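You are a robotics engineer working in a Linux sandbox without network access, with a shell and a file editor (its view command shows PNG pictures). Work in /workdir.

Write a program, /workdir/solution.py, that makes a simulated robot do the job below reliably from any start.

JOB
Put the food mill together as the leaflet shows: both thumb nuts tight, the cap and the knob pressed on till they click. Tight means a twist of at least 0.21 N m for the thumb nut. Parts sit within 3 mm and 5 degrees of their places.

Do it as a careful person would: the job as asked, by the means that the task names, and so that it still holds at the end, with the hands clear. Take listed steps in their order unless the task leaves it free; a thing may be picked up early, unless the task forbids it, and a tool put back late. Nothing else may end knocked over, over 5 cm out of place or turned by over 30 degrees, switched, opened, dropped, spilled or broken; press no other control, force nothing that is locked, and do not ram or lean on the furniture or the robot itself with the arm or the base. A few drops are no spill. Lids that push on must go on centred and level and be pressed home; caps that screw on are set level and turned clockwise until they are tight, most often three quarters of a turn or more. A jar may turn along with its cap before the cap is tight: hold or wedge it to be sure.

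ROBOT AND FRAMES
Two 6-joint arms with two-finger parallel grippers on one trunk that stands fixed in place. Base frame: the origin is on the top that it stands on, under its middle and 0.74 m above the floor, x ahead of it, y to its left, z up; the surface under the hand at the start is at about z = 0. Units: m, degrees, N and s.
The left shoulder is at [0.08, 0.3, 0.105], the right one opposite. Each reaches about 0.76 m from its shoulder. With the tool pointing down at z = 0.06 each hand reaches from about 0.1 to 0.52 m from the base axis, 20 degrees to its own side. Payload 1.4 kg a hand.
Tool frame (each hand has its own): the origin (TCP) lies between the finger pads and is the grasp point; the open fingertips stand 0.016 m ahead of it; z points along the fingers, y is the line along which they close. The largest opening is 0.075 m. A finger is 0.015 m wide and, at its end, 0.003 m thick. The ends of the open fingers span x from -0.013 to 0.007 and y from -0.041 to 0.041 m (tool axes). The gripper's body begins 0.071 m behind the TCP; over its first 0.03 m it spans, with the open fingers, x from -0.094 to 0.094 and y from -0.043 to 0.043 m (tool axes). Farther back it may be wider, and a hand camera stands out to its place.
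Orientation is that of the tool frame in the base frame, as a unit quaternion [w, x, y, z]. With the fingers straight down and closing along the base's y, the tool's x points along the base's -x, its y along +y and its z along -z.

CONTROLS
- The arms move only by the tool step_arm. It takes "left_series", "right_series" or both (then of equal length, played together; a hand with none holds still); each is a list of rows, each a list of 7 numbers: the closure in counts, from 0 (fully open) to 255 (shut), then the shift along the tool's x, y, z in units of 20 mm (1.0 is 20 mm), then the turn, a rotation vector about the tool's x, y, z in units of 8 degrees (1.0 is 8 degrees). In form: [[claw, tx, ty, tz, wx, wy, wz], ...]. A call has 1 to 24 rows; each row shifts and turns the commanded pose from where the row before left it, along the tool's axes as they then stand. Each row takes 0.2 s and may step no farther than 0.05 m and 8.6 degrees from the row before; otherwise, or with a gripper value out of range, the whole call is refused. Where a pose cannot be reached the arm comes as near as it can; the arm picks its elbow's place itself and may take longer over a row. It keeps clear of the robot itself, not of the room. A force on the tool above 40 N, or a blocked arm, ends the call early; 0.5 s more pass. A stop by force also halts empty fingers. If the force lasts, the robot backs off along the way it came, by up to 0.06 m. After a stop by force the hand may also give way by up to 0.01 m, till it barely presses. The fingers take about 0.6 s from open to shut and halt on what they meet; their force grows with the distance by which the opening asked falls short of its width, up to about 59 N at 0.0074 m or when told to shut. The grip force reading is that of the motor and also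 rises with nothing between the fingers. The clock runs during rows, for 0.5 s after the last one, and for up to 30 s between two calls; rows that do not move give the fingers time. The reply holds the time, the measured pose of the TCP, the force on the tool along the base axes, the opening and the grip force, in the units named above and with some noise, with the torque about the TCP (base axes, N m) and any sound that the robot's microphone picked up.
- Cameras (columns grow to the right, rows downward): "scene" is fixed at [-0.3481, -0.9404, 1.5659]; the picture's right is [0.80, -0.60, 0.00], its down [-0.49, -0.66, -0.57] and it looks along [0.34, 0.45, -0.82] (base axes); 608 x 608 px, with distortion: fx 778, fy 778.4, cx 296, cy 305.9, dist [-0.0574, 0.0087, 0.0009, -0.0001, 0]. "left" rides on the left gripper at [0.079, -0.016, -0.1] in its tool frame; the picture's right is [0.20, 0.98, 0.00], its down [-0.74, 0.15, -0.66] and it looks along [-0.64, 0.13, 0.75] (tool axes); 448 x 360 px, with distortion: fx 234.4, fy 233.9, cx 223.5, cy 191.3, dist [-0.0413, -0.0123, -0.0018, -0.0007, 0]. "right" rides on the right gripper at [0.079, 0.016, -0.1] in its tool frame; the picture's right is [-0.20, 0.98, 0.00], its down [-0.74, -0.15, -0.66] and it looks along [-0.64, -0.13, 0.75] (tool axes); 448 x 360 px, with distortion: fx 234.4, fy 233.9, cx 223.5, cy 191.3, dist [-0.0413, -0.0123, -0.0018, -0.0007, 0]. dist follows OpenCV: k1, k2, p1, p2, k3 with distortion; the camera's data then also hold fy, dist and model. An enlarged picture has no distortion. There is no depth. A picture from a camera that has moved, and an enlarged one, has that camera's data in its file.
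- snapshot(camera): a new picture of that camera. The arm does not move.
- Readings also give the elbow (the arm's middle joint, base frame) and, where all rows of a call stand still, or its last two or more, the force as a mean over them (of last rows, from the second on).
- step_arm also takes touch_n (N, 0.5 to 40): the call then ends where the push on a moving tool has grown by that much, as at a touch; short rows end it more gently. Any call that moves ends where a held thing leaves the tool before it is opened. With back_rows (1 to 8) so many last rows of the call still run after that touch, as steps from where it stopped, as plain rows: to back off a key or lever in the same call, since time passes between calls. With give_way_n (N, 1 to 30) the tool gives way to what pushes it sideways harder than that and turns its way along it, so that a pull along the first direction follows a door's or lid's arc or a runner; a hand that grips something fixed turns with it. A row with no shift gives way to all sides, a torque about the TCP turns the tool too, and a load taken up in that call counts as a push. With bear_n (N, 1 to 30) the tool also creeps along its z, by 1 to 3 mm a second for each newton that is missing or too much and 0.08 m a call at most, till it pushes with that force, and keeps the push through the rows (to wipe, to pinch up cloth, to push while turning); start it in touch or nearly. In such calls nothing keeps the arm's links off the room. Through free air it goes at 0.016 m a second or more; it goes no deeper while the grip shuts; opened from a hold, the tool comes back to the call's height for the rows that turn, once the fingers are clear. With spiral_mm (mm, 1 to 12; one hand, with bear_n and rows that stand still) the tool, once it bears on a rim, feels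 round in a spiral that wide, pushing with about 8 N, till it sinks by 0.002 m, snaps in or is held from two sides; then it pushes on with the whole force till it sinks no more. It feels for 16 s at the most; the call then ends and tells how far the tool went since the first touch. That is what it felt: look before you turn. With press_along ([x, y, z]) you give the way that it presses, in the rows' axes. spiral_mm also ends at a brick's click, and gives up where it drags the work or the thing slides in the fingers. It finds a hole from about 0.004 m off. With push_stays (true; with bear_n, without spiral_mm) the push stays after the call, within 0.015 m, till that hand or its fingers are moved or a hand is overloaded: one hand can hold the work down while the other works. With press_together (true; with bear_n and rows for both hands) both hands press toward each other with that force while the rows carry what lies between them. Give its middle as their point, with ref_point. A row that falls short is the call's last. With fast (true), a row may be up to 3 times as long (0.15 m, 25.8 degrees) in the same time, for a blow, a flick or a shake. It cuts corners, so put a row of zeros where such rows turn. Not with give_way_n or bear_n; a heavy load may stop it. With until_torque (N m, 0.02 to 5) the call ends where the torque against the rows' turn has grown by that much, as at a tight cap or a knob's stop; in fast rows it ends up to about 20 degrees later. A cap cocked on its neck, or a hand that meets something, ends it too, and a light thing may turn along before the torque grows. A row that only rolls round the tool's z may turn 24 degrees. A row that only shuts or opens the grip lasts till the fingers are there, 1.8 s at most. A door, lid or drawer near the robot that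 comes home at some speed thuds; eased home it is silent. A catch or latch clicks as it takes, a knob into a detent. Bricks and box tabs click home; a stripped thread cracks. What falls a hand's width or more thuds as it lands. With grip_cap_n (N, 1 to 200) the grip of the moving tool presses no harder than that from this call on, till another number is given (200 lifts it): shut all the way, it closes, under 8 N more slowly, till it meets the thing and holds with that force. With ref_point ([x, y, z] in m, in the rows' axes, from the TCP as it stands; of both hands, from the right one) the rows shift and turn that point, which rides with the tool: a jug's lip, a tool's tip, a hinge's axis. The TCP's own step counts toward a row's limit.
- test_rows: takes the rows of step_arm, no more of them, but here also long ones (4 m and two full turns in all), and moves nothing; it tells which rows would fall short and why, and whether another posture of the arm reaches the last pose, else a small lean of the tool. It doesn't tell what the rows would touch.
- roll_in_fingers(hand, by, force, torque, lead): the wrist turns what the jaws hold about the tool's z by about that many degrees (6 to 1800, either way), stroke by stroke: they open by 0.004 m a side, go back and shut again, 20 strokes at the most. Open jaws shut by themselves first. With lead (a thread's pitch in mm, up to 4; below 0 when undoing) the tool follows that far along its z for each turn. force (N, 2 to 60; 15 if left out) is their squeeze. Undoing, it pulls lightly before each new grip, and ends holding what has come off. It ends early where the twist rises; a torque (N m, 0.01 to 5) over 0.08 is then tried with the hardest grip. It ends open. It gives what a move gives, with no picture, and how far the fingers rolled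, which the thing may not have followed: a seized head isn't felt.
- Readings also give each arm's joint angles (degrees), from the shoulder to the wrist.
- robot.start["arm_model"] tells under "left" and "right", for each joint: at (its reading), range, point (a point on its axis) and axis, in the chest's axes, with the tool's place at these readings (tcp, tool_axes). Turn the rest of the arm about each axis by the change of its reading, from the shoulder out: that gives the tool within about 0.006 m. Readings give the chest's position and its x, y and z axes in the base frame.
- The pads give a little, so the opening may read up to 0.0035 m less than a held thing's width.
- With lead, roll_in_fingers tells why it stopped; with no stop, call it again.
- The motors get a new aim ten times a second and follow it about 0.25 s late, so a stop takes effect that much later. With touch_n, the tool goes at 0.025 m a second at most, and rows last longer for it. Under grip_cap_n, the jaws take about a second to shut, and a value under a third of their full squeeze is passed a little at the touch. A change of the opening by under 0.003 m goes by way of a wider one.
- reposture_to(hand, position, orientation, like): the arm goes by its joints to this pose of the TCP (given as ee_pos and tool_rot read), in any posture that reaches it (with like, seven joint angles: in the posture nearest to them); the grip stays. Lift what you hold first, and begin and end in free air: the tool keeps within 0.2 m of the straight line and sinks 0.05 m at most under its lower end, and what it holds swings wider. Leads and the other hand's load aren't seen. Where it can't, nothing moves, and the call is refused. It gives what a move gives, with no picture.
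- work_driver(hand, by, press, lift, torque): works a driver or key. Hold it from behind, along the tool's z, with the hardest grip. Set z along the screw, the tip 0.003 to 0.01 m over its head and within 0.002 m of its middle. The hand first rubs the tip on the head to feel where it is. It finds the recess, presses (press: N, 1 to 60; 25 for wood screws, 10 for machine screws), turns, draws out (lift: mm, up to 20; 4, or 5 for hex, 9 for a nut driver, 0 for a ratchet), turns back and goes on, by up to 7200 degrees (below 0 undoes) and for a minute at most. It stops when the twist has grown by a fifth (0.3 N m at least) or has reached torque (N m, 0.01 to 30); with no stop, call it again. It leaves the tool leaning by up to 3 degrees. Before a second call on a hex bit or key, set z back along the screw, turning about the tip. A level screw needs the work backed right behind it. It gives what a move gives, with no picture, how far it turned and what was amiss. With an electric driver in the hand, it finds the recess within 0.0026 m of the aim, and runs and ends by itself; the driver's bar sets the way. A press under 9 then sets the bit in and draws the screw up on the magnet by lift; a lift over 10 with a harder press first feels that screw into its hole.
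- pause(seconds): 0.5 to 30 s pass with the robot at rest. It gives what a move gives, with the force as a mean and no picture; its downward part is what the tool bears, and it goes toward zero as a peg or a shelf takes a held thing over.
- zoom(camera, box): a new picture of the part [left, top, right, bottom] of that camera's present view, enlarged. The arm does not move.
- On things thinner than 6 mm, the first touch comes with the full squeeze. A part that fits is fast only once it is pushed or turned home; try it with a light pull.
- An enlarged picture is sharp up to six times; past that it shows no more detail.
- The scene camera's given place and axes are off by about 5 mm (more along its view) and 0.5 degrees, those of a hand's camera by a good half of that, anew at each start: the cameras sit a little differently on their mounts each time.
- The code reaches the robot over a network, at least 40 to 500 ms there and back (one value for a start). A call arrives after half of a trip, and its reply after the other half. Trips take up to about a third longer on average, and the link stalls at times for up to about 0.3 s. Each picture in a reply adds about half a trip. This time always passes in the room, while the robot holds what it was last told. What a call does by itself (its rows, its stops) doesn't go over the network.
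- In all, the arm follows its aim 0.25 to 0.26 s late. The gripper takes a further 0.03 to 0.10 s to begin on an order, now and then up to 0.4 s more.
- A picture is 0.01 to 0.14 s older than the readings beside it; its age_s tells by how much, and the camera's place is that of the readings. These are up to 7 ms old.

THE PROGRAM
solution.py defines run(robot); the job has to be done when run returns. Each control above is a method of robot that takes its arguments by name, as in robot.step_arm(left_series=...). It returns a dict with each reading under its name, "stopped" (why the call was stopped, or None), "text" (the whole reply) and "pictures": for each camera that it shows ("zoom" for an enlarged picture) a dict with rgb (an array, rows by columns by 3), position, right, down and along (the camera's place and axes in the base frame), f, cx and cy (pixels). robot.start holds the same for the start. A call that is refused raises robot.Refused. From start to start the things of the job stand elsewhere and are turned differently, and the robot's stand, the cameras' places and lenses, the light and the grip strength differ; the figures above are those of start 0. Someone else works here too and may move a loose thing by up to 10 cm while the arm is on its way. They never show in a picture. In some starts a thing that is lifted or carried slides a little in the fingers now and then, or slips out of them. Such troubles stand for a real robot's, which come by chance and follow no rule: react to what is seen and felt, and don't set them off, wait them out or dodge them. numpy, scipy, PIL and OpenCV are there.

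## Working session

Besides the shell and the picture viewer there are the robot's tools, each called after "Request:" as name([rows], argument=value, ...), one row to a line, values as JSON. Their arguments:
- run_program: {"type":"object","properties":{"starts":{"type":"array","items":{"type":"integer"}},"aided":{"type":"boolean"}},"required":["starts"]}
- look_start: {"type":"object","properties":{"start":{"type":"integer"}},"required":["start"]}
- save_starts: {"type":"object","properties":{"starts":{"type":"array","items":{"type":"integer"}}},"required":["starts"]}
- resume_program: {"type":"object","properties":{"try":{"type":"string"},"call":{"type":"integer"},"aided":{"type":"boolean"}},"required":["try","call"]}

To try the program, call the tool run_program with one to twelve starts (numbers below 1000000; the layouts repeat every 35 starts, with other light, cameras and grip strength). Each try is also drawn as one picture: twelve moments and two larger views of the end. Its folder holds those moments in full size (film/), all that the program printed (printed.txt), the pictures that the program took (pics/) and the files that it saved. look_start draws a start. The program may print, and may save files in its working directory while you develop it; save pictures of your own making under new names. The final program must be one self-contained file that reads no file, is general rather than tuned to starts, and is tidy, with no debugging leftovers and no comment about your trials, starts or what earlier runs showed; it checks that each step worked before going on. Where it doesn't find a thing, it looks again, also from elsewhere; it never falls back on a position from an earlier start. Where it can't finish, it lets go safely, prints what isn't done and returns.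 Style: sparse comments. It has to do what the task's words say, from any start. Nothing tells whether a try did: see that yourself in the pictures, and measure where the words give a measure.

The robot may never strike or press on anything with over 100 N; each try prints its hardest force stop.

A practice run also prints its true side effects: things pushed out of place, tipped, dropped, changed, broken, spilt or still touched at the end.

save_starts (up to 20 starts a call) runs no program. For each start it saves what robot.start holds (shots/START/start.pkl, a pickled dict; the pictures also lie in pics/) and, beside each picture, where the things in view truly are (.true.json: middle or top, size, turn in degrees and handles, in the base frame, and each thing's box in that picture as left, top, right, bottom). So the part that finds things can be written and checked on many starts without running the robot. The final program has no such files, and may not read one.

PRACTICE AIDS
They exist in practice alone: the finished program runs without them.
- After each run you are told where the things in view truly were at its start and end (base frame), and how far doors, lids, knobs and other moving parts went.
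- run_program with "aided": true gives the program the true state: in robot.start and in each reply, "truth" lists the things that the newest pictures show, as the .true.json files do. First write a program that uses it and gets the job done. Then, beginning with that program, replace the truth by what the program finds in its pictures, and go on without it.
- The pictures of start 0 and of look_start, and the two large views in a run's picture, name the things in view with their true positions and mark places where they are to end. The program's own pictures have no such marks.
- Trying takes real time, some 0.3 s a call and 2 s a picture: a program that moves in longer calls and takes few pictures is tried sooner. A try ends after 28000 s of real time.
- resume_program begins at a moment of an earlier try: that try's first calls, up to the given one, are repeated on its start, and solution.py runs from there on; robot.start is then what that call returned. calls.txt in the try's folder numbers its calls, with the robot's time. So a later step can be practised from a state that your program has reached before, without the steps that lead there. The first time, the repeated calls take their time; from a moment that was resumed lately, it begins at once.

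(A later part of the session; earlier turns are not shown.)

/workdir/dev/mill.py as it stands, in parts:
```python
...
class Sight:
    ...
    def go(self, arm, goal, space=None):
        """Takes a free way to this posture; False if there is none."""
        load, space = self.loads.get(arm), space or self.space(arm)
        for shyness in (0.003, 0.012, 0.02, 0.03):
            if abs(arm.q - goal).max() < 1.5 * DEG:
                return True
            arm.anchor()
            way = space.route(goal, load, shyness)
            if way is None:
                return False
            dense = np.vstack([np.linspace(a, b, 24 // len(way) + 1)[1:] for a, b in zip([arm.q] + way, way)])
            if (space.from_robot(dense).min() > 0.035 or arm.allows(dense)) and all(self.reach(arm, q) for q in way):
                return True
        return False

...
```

Request:
run_program(starts=[70,46,48,50,52,53,20,21,22,23,24,25], aided=true)

```text
start 70: the program ran to its end; ended at 1880 s after 1041 calls; force stops 0; side effects: none; picture: runs/021_start70/film.png
truly, at the start (base frame, m): catch bowl middle [0.392, -0.307, 0.039], turned -90.0 degrees; spacer tube middle [0.272, -0.247, 0.064], turned -90.0 degrees; spacer tube middle [0.207, -0.247, 0.064], turned -90.0 degrees; mill hopper middle [0.38, 0.223, 0.046], turned -90.0 degrees; sieve disc middle [0.232, 0.143, 0.028], turned -90.0 degrees; mill paddle middle [0.107, 0.132, 0.043], turned 144.0 degrees; thrust bush middle [0.169, -0.505, 0.014], turned 32.0 degrees; mill bridge middle [0.412, -0.062, 0.031], turned -90.0 degrees; mill crank middle [0.393, -0.437, 0.042], turned 0.0 degrees; thumb nut middle [0.145, -0.371, 0.009], turned -134.0 degrees; spindle cap middle [0.143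, -0.288, 0.009], turned 28.0 degrees; crank knob middle [0.246, -0.511, 0.021], turned 105.0 degrees; red napkin middle [0.353, 0.462, 0.035]; linen basket middle [0.427, 0.473, 0.033], turned 0.0 degrees; blue tea towel middle [0.407, 0.494, 0.019]; green dish cloth middle [0.489, 0.477, 0.032]
truly, at the end (base frame, m): catch bowl middle [0.256, -0.062, 0.051], turned -41.0 degrees; spacer tube middle [0.253, 0.041, 0.075], turned -27.0 degrees; mill hopper middle [0.255, -0.062, 0.097], turned -88.0 degrees; sieve disc middle [0.255, -0.062, 0.082], turned -133.0 degrees; mill paddle middle [0.255, -0.061, 0.117], turned 91.0 degrees; thrust bush middle [0.256, -0.062, 0.113], turned 143.0 degrees; mill bridge middle [0.256, -0.061, 0.132], turned -88.0 degrees; mill crank middle [0.254, -0.03, 0.154], turned 93.0 degrees; thumb nut middle [0.252, 0.04, 0.146], turned 23.0 degrees; thumb nut middle [0.258, -0.164, 0.146], turned -51.0 degrees; spindle cap middle [0.255, -0.061, 0.16], turned -17.0 degrees; crank knob middle [0.252, 0.002, 0.169], turned -149.0 degrees; red napkin middle [0.353, 0.462, 0.035]; blue tea towel middle [0.407, 0.494, 0.019]; linen basket middle [0.427, 0.473, 0.033], turned 0.0 degrees; mill foot middle [0.255, -0.062, 0.085], turned -88.0 degrees
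The food mill is put together.

start 46: the program ran to its end; ended at 2351 s after 1102 calls; force stops 0; side effects: none; picture: runs/021_start46/film.png
truly, at the start (base frame, m): catch bowl middle [0.392, -0.507, 0.039], turned -90.0 degrees; spacer tube middle [0.272, -0.447, 0.064], turned -90.0 degrees; spacer tube middle [0.207, -0.447, 0.064], turned -90.0 degrees; mill hopper middle [0.38, 0.023, 0.046], turned -90.0 degrees; sieve disc middle [0.195, -0.05, 0.028], turned 28.0 degrees; mill paddle middle [0.178, 0.077, 0.059], turned 10.0 degrees; thrust bush middle [0.147, -0.596, 0.014], turned -84.0 degrees; mill bridge middle [0.412, -0.262, 0.031], turned -90.0 degrees; mill crank middle [0.393, -0.637, 0.042], turned 0.0 degrees; thumb nut middle [0.381, -0.734, 0.009], turned 91.0 degrees; thumb nut middle [0.142, -0.501, 0.009], turned 92.0 degrees; spindle cap middle [0.132, -0.351, 0.009], turned -170.0 degrees; crank knob middle [0.32, -0.699, 0.021], turned -17.0 degrees; blue tea towel middle [0.407, 0.294, 0.019]; red napkin middle [0.353, 0.262, 0.035]; linen basket middle [0.427, 0.273, 0.033], turned 0.0 degrees
truly, at the end (base frame, m): catch bowl middle [0.257, -0.262, 0.051], turned 42.0 degrees; spacer tube middle [0.258, -0.16, 0.075], turned -29.0 degrees; spacer tube middle [0.257, -0.364, 0.075], turned -59.0 degrees; mill hopper middle [0.257, -0.263, 0.097], turned -90.0 degrees; sieve disc middle [0.257, -0.264, 0.082], turned -22.0 degrees; mill paddle middle [0.256, -0.263, 0.117], turned -89.0 degrees; thrust bush middle [0.256, -0.263, 0.113], turned 94.0 degrees; mill bridge middle [0.257, -0.263, 0.132], turned -90.0 degrees; mill crank middle [0.254, -0.232, 0.154], turned 92.0 degrees; thumb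 nut middle [0.257, -0.364, 0.146], turned 76.0 degrees; thumb nut middle [0.257, -0.16, 0.146], turned 142.0 degrees; crank knob middle [0.253, -0.2, 0.169], turned 75.0 degrees; mill foot middle [0.257, -0.262, 0.085], turned -90.0 degrees; red napkin middle [0.353, 0.262, 0.035]; mill board middle [0.322, -0.262, 0.016], turned -90.0 degrees; blue tea towel middle [0.407, 0.294, 0.019]
Not done: the cap is not to be found. Parts still to be put on: cap.

start 48: the program ran to its end; ended at 2988 s after 1543 calls; force stops 0; side effects: none; picture: runs/021_start48/film.png
truly, at the start (base frame, m): catch bowl middle [0.392, -0.257, 0.039], turned -90.0 degrees; spacer tube middle [0.272, -0.197, 0.064], turned -90.0 degrees; spacer tube middle [0.207, -0.197, 0.064], turned -90.0 degrees; mill hopper middle [0.38, 0.273, 0.046], turned -90.0 degrees; sieve disc middle [0.197, 0.195, 0.028], turned -55.0 degrees; mill paddle middle [0.207, 0.374, 0.059], turned 14.0 degrees; thrust bush middle [0.367, -0.442, 0.014], turned 24.0 degrees; mill bridge middle [0.412, -0.012, 0.031], turned -90.0 degrees; mill crank middle [0.393, -0.387, 0.042], turned 0.0 degrees; thumb nut middle [0.439, -0.437, 0.012], turned -135.0 degrees; thumb nut middle [0.152, 0.004, 0.009], turned -74.0 degrees; spindle cap middle [0.133, -0.332, 0.009], turned 23.0 degrees; crank knob middle [0.306, -0.475, 0.021], turned -178.0 degrees; yellow t-shirt middle [0.608, -0.34, 0.039]; shirt basket middle [0.599, -0.35, 0.033], turned -90.0 degrees; red napkin middle [0.353, 0.512, 0.035]
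truly, at the end (base frame, m): catch bowl middle [0.257, -0.012, 0.051], turned -29.0 degrees; spacer tube middle [0.258, 0.09, 0.076], turned -48.0 degrees; spacer tube middle [0.258, -0.114, 0.076], turned -57.0 degrees; mill hopper middle [0.258, -0.012, 0.098], turned -90.0 degrees; sieve disc middle [0.26, -0.011, 0.083], turned -113.0 degrees; mill paddle middle [0.259, -0.012, 0.117], turned -90.0 degrees; mill bridge middle [0.257, -0.013, 0.132], turned -90.0 degrees; mill crank middle [0.393, -0.387, 0.042], turned 0.0 degrees; thumb nut middle [0.438, -0.438, 0.009], turned -133.0 degrees; thumb nut middle [0.127, 0.18, 0.009], turned 76.0 degrees; spindle cap middle [0.133, -0.332, 0.009], turned 23.0 degrees; crank knob middle [0.306, -0.475, 0.021], turned -178.0 degrees; red napkin middle [0.353, 0.512, 0.035]; blue tea towel middle [0.407, 0.544, 0.019]; linen basket middle [0.427, 0.523, 0.033], turned 0.0 degrees; green dish cloth middle [0.489, 0.527, 0.032]
FAILED

start 50: the program ran to its end; ended at 1465 s after 868 calls; force stops 0; side effects: none; picture: runs/021_start50/film.png
truly, at the start (base frame, m): catch bowl middle [0.379, -0.508, 0.039], turned 93.0 degrees; spacer tube middle [0.272, -0.447, 0.064], turned -90.0 degrees; spacer tube middle [0.207, -0.447, 0.064], turned -90.0 degrees; mill hopper middle [0.38, 0.023, 0.046], turned -90.0 degrees; sieve disc middle [0.22, -0.074, 0.028], turned 87.0 degrees; mill paddle middle [0.132, 0.067, 0.045], turned 79.0 degrees; thrust bush middle [0.131, -0.598, 0.011], turned -89.0 degrees; mill bridge middle [0.412, -0.262, 0.031], turned -90.0 degrees; mill crank middle [0.393, -0.637, 0.042], turned 0.0 degrees; thumb nut middle [0.264, -0.735, 0.009], turned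 171.0 degrees; thumb nut middle [0.146, -0.29, 0.009], turned 98.0 degrees; spindle cap middle [0.38, -0.71, 0.009], turned 10.0 degrees; crank knob middle [0.23, -0.708, 0.015], turned -55.0 degrees; red napkin middle [0.353, 0.262, 0.035]; blue tea towel middle [0.407, 0.294, 0.019]; linen basket middle [0.427, 0.273, 0.033], turned 0.0 degrees
truly, at the end (base frame, m): catch bowl middle [0.257, -0.262, 0.051], turned -141.0 degrees; spacer tube middle [0.257, -0.16, 0.076], turned -19.0 degrees; spacer tube middle [0.257, -0.364, 0.076], turned -47.0 degrees; mill hopper middle [0.256, -0.262, 0.098], turned -90.0 degrees; sieve disc middle [0.255, -0.262, 0.083], turned 41.0 degrees; mill paddle middle [0.255, -0.262, 0.118], turned -4.0 degrees; thrust bush middle [0.255, -0.262, 0.113], turned -95.0 degrees; mill bridge middle [0.257, -0.261, 0.132], turned -90.0 degrees; mill crank middle [0.393, -0.637, 0.042], turned 0.0 degrees; thumb nut middle [0.264, -0.735, 0.009], turned 171.0 degrees; thumb nut middle [0.146, -0.291, 0.009], turned 97.0 degrees; spindle cap middle [0.38, -0.71, 0.009], turned 10.0 degrees; crank knob middle [0.23, -0.708, 0.015], turned -55.0 degrees; mill foot middle [0.257, -0.262, 0.085], turned -90.0 degrees; mill board middle [0.322, -0.262, 0.016], turned -90.0 degrees; red napkin middle [0.353, 0.262, 0.035]
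Not done: the nut could not be put on. Parts still to be put on: nut, nut, crank, knob, cap.

start 52: the program ran to its end; ended at 2866 s after 1555 calls; force stops 0; side effects: none; picture: runs/021_start52/film.png
truly, at the start (base frame, m): catch bowl middle [0.392, -0.507, 0.039], turned -90.0 degrees; spacer tube middle [0.272, -0.447, 0.064], turned -90.0 degrees; spacer tube middle [0.207, -0.447, 0.064], turned -90.0 degrees; mill hopper middle [0.38, 0.023, 0.046], turned -90.0 degrees; sieve disc middle [0.232, -0.057, 0.028], turned -90.0 degrees; mill paddle middle [0.182, 0.078, 0.059], turned -10.0 degrees; thrust bush middle [0.353, -0.7, 0.014], turned -39.0 degrees; mill bridge middle [0.412, -0.262, 0.031], turned -90.0 degrees; mill crank middle [0.393, -0.637, 0.042], turned 0.0 degrees; thumb nut middle [0.154, -0.529, 0.012], turned -15.0 degrees; thumb nut middle [0.146, -0.25, 0.009], turned 121.0 degrees; spindle cap middle [0.143, -0.316, 0.009], turned 170.0 degrees; crank knob middle [0.134, -0.614, 0.021], turned 157.0 degrees; blue tea towel middle [0.407, 0.294, 0.019]; red napkin middle [0.353, 0.262, 0.035]; linen basket middle [0.427, 0.273, 0.033], turned 0.0 degrees
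truly, at the end (base frame, m): catch bowl middle [0.258, -0.262, 0.051], turned 43.0 degrees; spacer tube middle [0.258, -0.16, 0.076], turned -26.0 degrees; spacer tube middle [0.258, -0.363, 0.076], turned -54.0 degrees; mill hopper middle [0.259, -0.261, 0.098], turned -90.0 degrees; sieve disc middle [0.259, -0.259, 0.083], turned -128.0 degrees; mill paddle middle [0.258, -0.259, 0.117], turned -87.0 degrees; thrust bush middle [0.258, -0.26, 0.113], turned -25.0 degrees; mill bridge middle [0.258, -0.261, 0.132], turned -90.0 degrees; mill crank middle [0.394, -0.632, 0.042], turned -9.0 degrees; thumb nut middle [0.154, -0.529, 0.012], turned -15.0 degrees; thumb nut middle [0.129, 0.012, 0.009], turned 90.0 degrees; spindle cap middle [0.091, -0.059, 0.009], turned -100.0 degrees; crank knob middle [0.134, -0.614, 0.021], turned 157.0 degrees; mill foot middle [0.258, -0.262, 0.085], turned -90.0 degrees; mill board middle [0.322, -0.262, 0.016], turned -90.0 degrees; red napkin middle [0.353, 0.262, 0.035]
FAILED

start 53: the program ran to its end; ended at 1785 s after 945 calls; force stops 0; side effects: none; picture: runs/021_start53/film.png
truly, at the start (base frame, m): catch bowl middle [0.392, -0.307, 0.039], turned -90.0 degrees; spacer tube middle [0.272, -0.247, 0.064], turned -90.0 degrees; spacer tube middle [0.207, -0.247, 0.064], turned -90.0 degrees; mill hopper middle [0.38, 0.223, 0.046], turned -90.0 degrees; sieve disc middle [0.202, 0.363, 0.024], turned -157.0 degrees; mill paddle middle [0.122, 0.024, 0.043], turned -178.0 degrees; thrust bush middle [0.494, -0.197, 0.011], turned -86.0 degrees; mill bridge middle [0.412, -0.062, 0.031], turned -90.0 degrees; mill crank middle [0.393, -0.437, 0.042], turned 0.0 degrees; thumb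 nut middle [0.22, -0.506, 0.009], turned 79.0 degrees; spindle cap middle [0.113, -0.236, 0.009], turned 140.0 degrees; crank knob middle [0.135, -0.126, 0.021], turned -23.0 degrees; red napkin middle [0.353, 0.462, 0.035]; linen basket middle [0.427, 0.473, 0.033], turned 0.0 degrees; green dish cloth middle [0.489, 0.477, 0.032]; blue tea towel middle [0.407, 0.494, 0.019]
truly, at the end (base frame, m): catch bowl middle [0.257, -0.062, 0.051], turned -37.0 degrees; spacer tube middle [0.257, 0.041, 0.075], turned -42.0 degrees; spacer tube middle [0.257, -0.164, 0.075], turned -44.0 degrees; mill hopper middle [0.257, -0.061, 0.097], turned -90.0 degrees; sieve disc middle [0.257, -0.06, 0.082], turned 70.0 degrees; mill paddle middle [0.257, -0.06, 0.117], turned 179.0 degrees; thrust bush middle [0.257, -0.061, 0.113], turned 46.0 degrees; mill bridge middle [0.257, -0.062, 0.132], turned -91.0 degrees; mill crank middle [0.391, -0.436, 0.042], turned 0.0 degrees; thumb nut middle [0.257, -0.164, 0.146], turned 93.0 degrees; thumb nut middle [0.257, 0.04, 0.146], turned 173.0 degrees; spindle cap middle [0.113, -0.236, 0.009], turned 140.0 degrees; crank knob middle [0.135, -0.126, 0.021], turned -23.0 degrees; red napkin middle [0.353, 0.462, 0.035]; blue tea towel middle [0.407, 0.494, 0.019]; linen basket middle [0.427, 0.473, 0.033], turned 0.0 degrees
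Not done: row 2 steps farther than a row can; nothing moved. Parts still to be put on: crank, knob, cap.

start 20: the program ran to its end; ended at 988 s after 552 calls; force stops 0; side effects: none; picture: runs/021_start20/film.png
truly, at the start (base frame, m): catch bowl middle [0.392, -0.507, 0.039], turned -90.0 degrees; spacer tube middle [0.272, -0.447, 0.064], turned -90.0 degrees; spacer tube middle [0.207, -0.447, 0.064], turned -90.0 degrees; mill hopper middle [0.38, 0.023, 0.046], turned -90.0 degrees; sieve disc middle [0.197, -0.05, 0.028], turned 114.0 degrees; mill paddle middle [0.141, 0.131, 0.052], turned -19.0 degrees; thrust bush middle [0.36, -0.395, 0.03], turned 126.0 degrees; mill bridge middle [0.412, -0.262, 0.031], turned -90.0 degrees; mill crank middle [0.393, -0.637, 0.042], turned 0.0 degrees; thumb nut middle [0.184, -0.653, 0.025], turned 57.0 degrees; thumb nut middle [0.282, -0.713, 0.009], turned 11.0 degrees; spindle cap middle [0.248, -0.649, 0.025], turned 77.0 degrees; crank knob middle [0.285, -0.511, 0.037], turned -131.0 degrees; red napkin middle [0.353, 0.262, 0.035]; blue tea towel middle [0.407, 0.294, 0.019]; linen basket middle [0.427, 0.273, 0.033], turned 0.0 degrees
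truly, at the end (base frame, m): catch bowl middle [0.257, -0.262, 0.051], turned 8.0 degrees; spacer tube middle [0.258, -0.16, 0.076], turned -106.0 degrees; spacer tube middle [0.258, -0.364, 0.076], turned -51.0 degrees; mill hopper middle [0.258, -0.261, 0.098], turned -90.0 degrees; sieve disc middle [0.342, -0.13, 0.035], turned 106.0 degrees; mill paddle middle [0.139, 0.126, 0.052], turned -20.0 degrees; thrust bush middle [0.36, -0.395, 0.03], turned 127.0 degrees; mill bridge middle [0.412, -0.262, 0.031], turned -90.0 degrees; mill crank middle [0.393, -0.637, 0.042], turned 0.0 degrees; thumb nut middle [0.184, -0.653, 0.025], turned 57.0 degrees; thumb nut middle [0.282, -0.713, 0.009], turned 11.0 degrees; spindle cap middle [0.248, -0.649, 0.025], turned 77.0 degrees; crank knob middle [0.285, -0.511, 0.037], turned -131.0 degrees; mill foot middle [0.257, -0.262, 0.085], turned -90.0 degrees; mill board middle [0.322, -0.262, 0.016], turned -90.0 degrees; red napkin middle [0.353, 0.262, 0.035]
Not done: the sieve could not be put on. Parts still to be put on: sieve, paddle, bush, bridge, nut, nut, crank, knob, cap.

start 21: the program ran to its end; ended at 2731 s after 1289 calls; force stops 0; side effects: none; picture: runs/021_start21/film.png
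truly, at the start (base frame, m): catch bowl middle [0.392, -0.507, 0.039], turned -90.0 degrees; spacer tube middle [0.272, -0.447, 0.064], turned -90.0 degrees; spacer tube middle [0.207, -0.447, 0.064], turned -90.0 degrees; mill hopper middle [0.38, 0.023, 0.046], turned -90.0 degrees; sieve disc middle [0.144, -0.063, 0.022], turned -94.0 degrees; mill paddle middle [0.125, 0.072, 0.044], turned 75.0 degrees; thrust bush middle [0.194, -0.505, 0.03], turned -46.0 degrees; mill bridge middle [0.412, -0.262, 0.031], turned -90.0 degrees; mill crank middle [0.393, -0.637, 0.042], turned 0.0 degrees; thumb nut middle [0.147, -0.223, 0.009], turned 34.0 degrees; thumb nut middle [0.397, -0.709, 0.009], turned 99.0 degrees; spindle cap middle [0.105, -0.423, 0.011], turned -96.0 degrees; crank knob middle [0.135, -0.527, 0.021], turned -26.0 degrees; red napkin middle [0.353, 0.262, 0.035]; blue tea towel middle [0.407, 0.294, 0.019]; linen basket middle [0.427, 0.273, 0.033], turned 0.0 degrees
truly, at the end (base frame, m): catch bowl middle [0.257, -0.262, 0.051], turned 35.0 degrees; spacer tube middle [0.257, -0.159, 0.076], turned -95.0 degrees; spacer tube middle [0.258, -0.364, 0.076], turned -60.0 degrees; mill hopper middle [0.258, -0.262, 0.098], turned -90.0 degrees; sieve disc middle [0.258, -0.264, 0.083], turned -137.0 degrees; mill paddle middle [0.262, -0.023, 0.036], turned -101.0 degrees; thrust bush middle [0.194, -0.505, 0.03], turned -46.0 degrees; mill bridge middle [0.412, -0.262, 0.031], turned -90.0 degrees; mill crank middle [0.393, -0.637, 0.042], turned 0.0 degrees; thumb nut middle [0.074, -0.251, 0.009], turned 29.0 degrees; thumb nut middle [0.397, -0.709, 0.009], turned 99.0 degrees; spindle cap middle [0.105, -0.423, 0.011], turned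 -96.0 degrees; crank knob middle [0.135, -0.527, 0.021], turned -26.0 degrees; mill foot middle [0.257, -0.262, 0.085], turned -90.0 degrees; mill board middle [0.322, -0.262, 0.016], turned -90.0 degrees; red napkin middle [0.354, 0.259, 0.035]
FAILED

start 22: the program ran to its end; ended at 1961 s after 1072 calls; force stops 0; side effects: none; picture: runs/021_start22/film.png
truly, at the start (base frame, m): catch bowl middle [0.392, -0.507, 0.039], turned -90.0 degrees; spacer tube middle [0.272, -0.447, 0.064], turned -90.0 degrees; spacer tube middle [0.207, -0.447, 0.064], turned -90.0 degrees; mill hopper middle [0.38, 0.023, 0.046], turned -90.0 degrees; sieve disc middle [0.118, -0.043, 0.012], turned 174.0 degrees; mill paddle middle [0.13, 0.118, 0.05], turned -147.0 degrees; thrust bush middle [0.284, -0.629, 0.03], turned -55.0 degrees; mill bridge middle [0.412, -0.262, 0.031], turned -90.0 degrees; mill crank middle [0.393, -0.637, 0.042], turned 0.0 degrees; thumb nut middle [0.189, -0.571, 0.025], turned -140.0 degrees; thumb nut middle [0.107, -0.495, 0.009], turned 117.0 degrees; spindle cap middle [0.147, -0.427, 0.011], turned -91.0 degrees; crank knob middle [0.367, -0.695, 0.021], turned -123.0 degrees; red napkin middle [0.353, 0.262, 0.035]; blue tea towel middle [0.407, 0.294, 0.019]; linen basket middle [0.427, 0.273, 0.033], turned 0.0 degrees
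truly, at the end (base frame, m): catch bowl middle [0.257, -0.262, 0.051], turned 40.0 degrees; spacer tube middle [0.257, -0.16, 0.075], turned -30.0 degrees; spacer tube middle [0.257, -0.364, 0.075], turned -44.0 degrees; mill hopper middle [0.257, -0.262, 0.097], turned -90.0 degrees; sieve disc middle [0.255, -0.262, 0.082], turned 141.0 degrees; mill paddle middle [0.255, -0.263, 0.117], turned 88.0 degrees; thrust bush middle [0.255, -0.263, 0.113], turned -115.0 degrees; mill bridge middle [0.256, -0.263, 0.132], turned -90.0 degrees; mill crank middle [0.393, -0.638, 0.042], turned 0.0 degrees; thumb nut middle [0.257, -0.364, 0.146], turned -116.0 degrees; thumb nut middle [0.257, -0.16, 0.146], turned -159.0 degrees; spindle cap middle [0.126, -0.352, 0.011], turned -96.0 degrees; crank knob middle [0.367, -0.695, 0.021], turned -123.0 degrees; mill foot middle [0.257, -0.262, 0.085], turned -90.0 degrees; mill board middle [0.322, -0.262, 0.016], turned -90.0 degrees; red napkin middle [0.353, 0.262, 0.035]
Not done: row 2 steps farther than a row can; nothing moved. Parts still to be put on: crank, knob, cap.

start 23: the program ran to its end; ended at 1058 s after 644 calls; force stops 0; side effects: none; picture: runs/021_start23/film.png
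truly, at the start (base frame, m): catch bowl middle [0.392, -0.507, 0.039], turned -90.0 degrees; spacer tube middle [0.272, -0.447, 0.064], turned -90.0 degrees; spacer tube middle [0.207, -0.447, 0.064], turned -90.0 degrees; mill hopper middle [0.38, 0.023, 0.046], turned -90.0 degrees; sieve disc middle [0.135, -0.058, 0.021], turned -9.0 degrees; mill paddle middle [0.134, 0.131, 0.044], turned -133.0 degrees; thrust bush middle [0.389, -0.703, 0.014], turned 82.0 degrees; mill bridge middle [0.412, -0.262, 0.031], turned -90.0 degrees; mill crank middle [0.393, -0.637, 0.042], turned 0.0 degrees; thumb nut middle [0.214, -0.751, 0.009], turned 30.0 degrees; thumb nut middle [0.288, -0.664, 0.025], turned 103.0 degrees; spindle cap middle [0.153, -0.574, 0.009], turned -178.0 degrees; crank knob middle [0.191, -0.716, 0.015], turned 16.0 degrees; red napkin middle [0.353, 0.262, 0.035]; blue tea towel middle [0.407, 0.294, 0.019]; linen basket middle [0.427, 0.273, 0.033], turned 0.0 degrees
truly, at the end (base frame, m): catch bowl middle [0.258, -0.262, 0.051], turned 44.0 degrees; spacer tube middle [0.257, -0.16, 0.076], turned -31.0 degrees; spacer tube middle [0.257, -0.363, 0.076], turned -95.0 degrees; mill hopper middle [0.257, -0.262, 0.098], turned -90.0 degrees; sieve disc middle [0.259, -0.261, 0.083], turned 2.0 degrees; mill paddle middle [0.258, -0.26, 0.117], turned 179.0 degrees; thrust bush middle [0.257, -0.261, 0.113], turned 140.0 degrees; mill bridge middle [0.356, -0.249, 0.021], turned -90.0 degrees; mill crank middle [0.393, -0.637, 0.042], turned 0.0 degrees; thumb nut middle [0.214, -0.751, 0.009], turned 30.0 degrees; thumb nut middle [0.288, -0.664, 0.025], turned 103.0 degrees; spindle cap middle [0.153, -0.574, 0.009], turned -178.0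 degrees; crank knob middle [0.191, -0.716, 0.015], turned 16.0 degrees; mill foot middle [0.257, -0.262, 0.085], turned -90.0 degrees; mill board middle [0.322, -0.262, 0.016], turned -90.0 degrees; red napkin middle [0.353, 0.262, 0.035]
Not done: the bridge could not be put on. Parts still to be put on: bridge, nut, nut, crank, knob, cap.

start 24: the program ran to its end; ended at 1977 s after 1075 calls; force stops 0; side effects: none; picture: runs/021_start24/film.png
truly, at the start (base frame, m): catch bowl middle [0.392, -0.507, 0.039], turned -90.0 degrees; spacer tube middle [0.272, -0.447, 0.064], turned -90.0 degrees; spacer tube middle [0.207, -0.447, 0.064], turned -90.0 degrees; mill hopper middle [0.38, 0.023, 0.046], turned -90.0 degrees; sieve disc middle [0.232, -0.057, 0.028], turned -90.0 degrees; mill paddle middle [0.117, -0.063, 0.043], turned 169.0 degrees; thrust bush middle [0.271, -0.491, 0.03], turned 124.0 degrees; mill bridge middle [0.412, -0.262, 0.031], turned -90.0 degrees; mill crank middle [0.393, -0.637, 0.042], turned 0.0 degrees; thumb nut middle [0.154, -0.668, 0.012], turned -121.0 degrees; thumb nut middle [0.145, -0.398, 0.009], turned -139.0 degrees; spindle cap middle [0.273, -0.703, 0.009], turned 59.0 degrees; crank knob middle [0.073, -0.582, 0.015], turned 86.0 degrees; red napkin middle [0.353, 0.262, 0.035]; blue tea towel middle [0.407, 0.294, 0.019]; linen basket middle [0.427, 0.273, 0.033], turned 0.0 degrees
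truly, at the end (base frame, m): catch bowl middle [0.257, -0.262, 0.051], turned 53.0 degrees; spacer tube middle [0.257, -0.161, 0.075], turned -28.0 degrees; spacer tube middle [0.256, -0.364, 0.076], turned -77.0 degrees; mill hopper middle [0.257, -0.262, 0.097], turned -90.0 degrees; sieve disc middle [0.256, -0.263, 0.082], turned -130.0 degrees; mill paddle middle [0.256, -0.263, 0.117], turned 87.0 degrees; thrust bush middle [0.256, -0.263, 0.113], turned -58.0 degrees; mill bridge middle [0.257, -0.263, 0.132], turned -90.0 degrees; mill crank middle [0.392, -0.637, 0.042], turned 0.0 degrees; thumb nut middle [0.257, -0.16, 0.146], turned 35.0 degrees; thumb nut middle [0.245, -0.288, 0.083], turned -115.0 degrees; spindle cap middle [0.273, -0.703, 0.009], turned 59.0 degrees; crank knob middle [0.073, -0.582, 0.015], turned 86.0 degrees; mill foot middle [0.257, -0.262, 0.085], turned -90.0 degrees; mill board middle [0.322, -0.262, 0.016], turned -90.0 degrees; red napkin middle [0.353, 0.262, 0.035]
Not done: the nut is not to be found. Parts still to be put on: nut, crank, knob, cap.

start 25: the program ran to its end; ended at 2169 s after 1247 calls; force stops 0; side effects: none; picture: runs/021_start25/film.png
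truly, at the start (base frame, m): catch bowl middle [0.223, -0.223, 0.039], turned 180.0 degrees; spacer tube middle [0.272, -0.097, 0.064], turned -90.0 degrees; spacer tube middle [0.207, -0.097, 0.064], turned -90.0 degrees; mill hopper middle [0.38, 0.373, 0.046], turned -90.0 degrees; sieve disc middle [0.189, 0.307, 0.028], turned 167.0 degrees; mill paddle middle [0.171, 0.491, 0.059], turned 124.0 degrees; thrust bush middle [0.328, -0.37, 0.014], turned -156.0 degrees; mill bridge middle [0.412, 0.088, 0.031], turned -90.0 degrees; mill crank middle [0.393, -0.287, 0.042], turned 0.0 degrees; thumb nut middle [0.398, -0.373, 0.009], turned 22.0 degrees; thumb nut middle [0.113, -0.182, 0.009], turned 106.0 degrees; spindle cap middle [0.197, -0.345, 0.009], turned -148.0 degrees; crank knob middle [0.114, -0.032, 0.021], turned 43.0 degrees; yellow t-shirt middle [0.608, -0.24, 0.039]; shirt basket middle [0.599, -0.25, 0.033], turned -90.0 degrees; mill board middle [0.322, 0.088, 0.016], turned -90.0 degrees
truly, at the end (base frame, m): catch bowl middle [0.257, 0.089, 0.051], turned -69.0 degrees; spacer tube middle [0.257, 0.19, 0.075], turned -57.0 degrees; mill hopper middle [0.258, 0.089, 0.097], turned -90.0 degrees; sieve disc middle [0.257, 0.09, 0.082], turned 75.0 degrees; mill paddle middle [0.257, 0.089, 0.117], turned -4.0 degrees; thrust bush middle [0.257, 0.089, 0.113], turned -110.0 degrees; mill bridge middle [0.258, 0.088, 0.132], turned -90.0 degrees; mill crank middle [0.26, 0.12, 0.154], turned 85.0 degrees; thumb nut middle [0.257, -0.014, 0.146], turned -71.0 degrees; thumb nut middle [0.257, 0.19, 0.146], turned 117.0 degrees; spindle cap middle [0.257, 0.089, 0.16], turned -1.0 degrees; crank knob middle [0.263, 0.152, 0.169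], turned 98.0 degrees; mill foot middle [0.257, 0.088, 0.085], turned -90.0 degrees; red napkin middle [0.353, 0.612, 0.035]; mill board middle [0.322, 0.088, 0.016], turned -90.0 degrees; linen basket middle [0.427, 0.623, 0.033], turned 0.0 degrees
The food mill is put together.
```

```bash
cd /workdir; exec 2>&1; for s in 70 46 48 50 52 53 20 21 22 23 24 25; do echo "== $s: $(grep -h 'TROUBLE\|GAVE\|REFUSED\|stopped: .*left the' runs/021_start$s/log.txt | sed 's/^ *[0-9.]* #[0-9]* c[0-9]* //; s/TROUBLE //; s/stopped: .*left the tool.*/DROP/; s/there is //; s/the //g' | cut -c1-45 | uniq -c | awk '{n=$1; $1=""; printf "%s%s;", $0, (n>1?" x" n:"")}' | cut -c1-520)"; done
```

```text
== 70:  hopper cannot be lined up with its seat; fingers are blocked at nut; nut does not go down onto its seat; arm cannot get at nut this way;
== 46:  DROP; right hand lost what it held; hopper cannot be lined up with its seat; DROP; right hand lost what it held; crank has slipped out of fingers; GAVE UP cap is not to be found;
== 48:  hopper cannot be lined up with its seat; nut is no longer where it was; nut does not go down onto its seat x10;
== 50:  no free way to put nut down; fingers are blocked at bush x2; bush is no longer where it was; a pose is out of reach; no way to grasp nut x14; GAVE UP nut could not be put on;
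== 52:  hopper cannot be lined up with its seat x3; bush does not go down onto its seat x2; fingers are blocked at bush; nut does not go down onto its seat x6;
== 53:  hopper cannot be lined up with its seat; nut does not go down onto its seat; REFUSED step_arm row 2 steps farther than a r; GAVE UP row 2 steps farther than a row can; n;
== 20:  injected; hopper cannot be lined up with its seat; injected; sieve is no longer where it was x8; fingers missed sieve; no way to grasp sieve x2; sieve is no longer where it was x2; GAVE UP sieve could not be put on;
== 21:  nut is no longer where it was; injected; hopper cannot be lined up with its seat; injected;
== 22:  injected x2; bridge does not go down onto its seat; injected; REFUSED step_arm row 2 steps farther than a r; GAVE UP row 2 steps farther than a row can; n;
== 23:  injected; hopper cannot be lined up with its seat; injected x2; no way to grasp bridge x13; GAVE UP bridge could not be put on;
== 24:  injected; hopper cannot be lined up with its seat; injected x3; GAVE UP nut is not to be found;
== 25:  injected; fingers missed hopper; hopper cannot be lined up with its seat; injected x2;
```

```bash
cd /workdir; ls; ls runs | tail -15; wc -l src/*; cat dev/lg.sh
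```

```text
build.py
dev
mont.py
pics
runs
shots
solution.py
src
start0
t1.py
t2.py
tab.py
019_start4
020_start1
020_start36
021_start20
021_start21
021_start22
021_start23
021_start24
021_start25
021_start46
021_start48
021_start50
021_start52
021_start53
021_start70
   100 src/10_geo.py
   138 src/20_shapes.py
   296 src/30_vision.py
   226 src/40_arm.py
   149 src/50_space.py
   227 src/60_sight.py
   369 src/70_survey.py
   117 src/80_grips.py
   396 src/85_hands.py
   441 src/90_job.py
  2459 total
#!/bin/bash
# lg.sh RUN [from-pattern] [grep -v pattern]
sed -n "/${2:-=== step 0}/,\$p" /workdir/runs/$1/log.txt | grep -v "  blot\|^  File\|^    \|Traceback\|direct \|${3:-XXXX}" | sed -E 's/ c[0-9]+ / /; s/ foot \[.*//; s/([0-9]\.[0-9][0-9])[0-9]+/\1/g; s/ +/ /g; s/\[ /[/g' | cut -c1-${W:-150}
```

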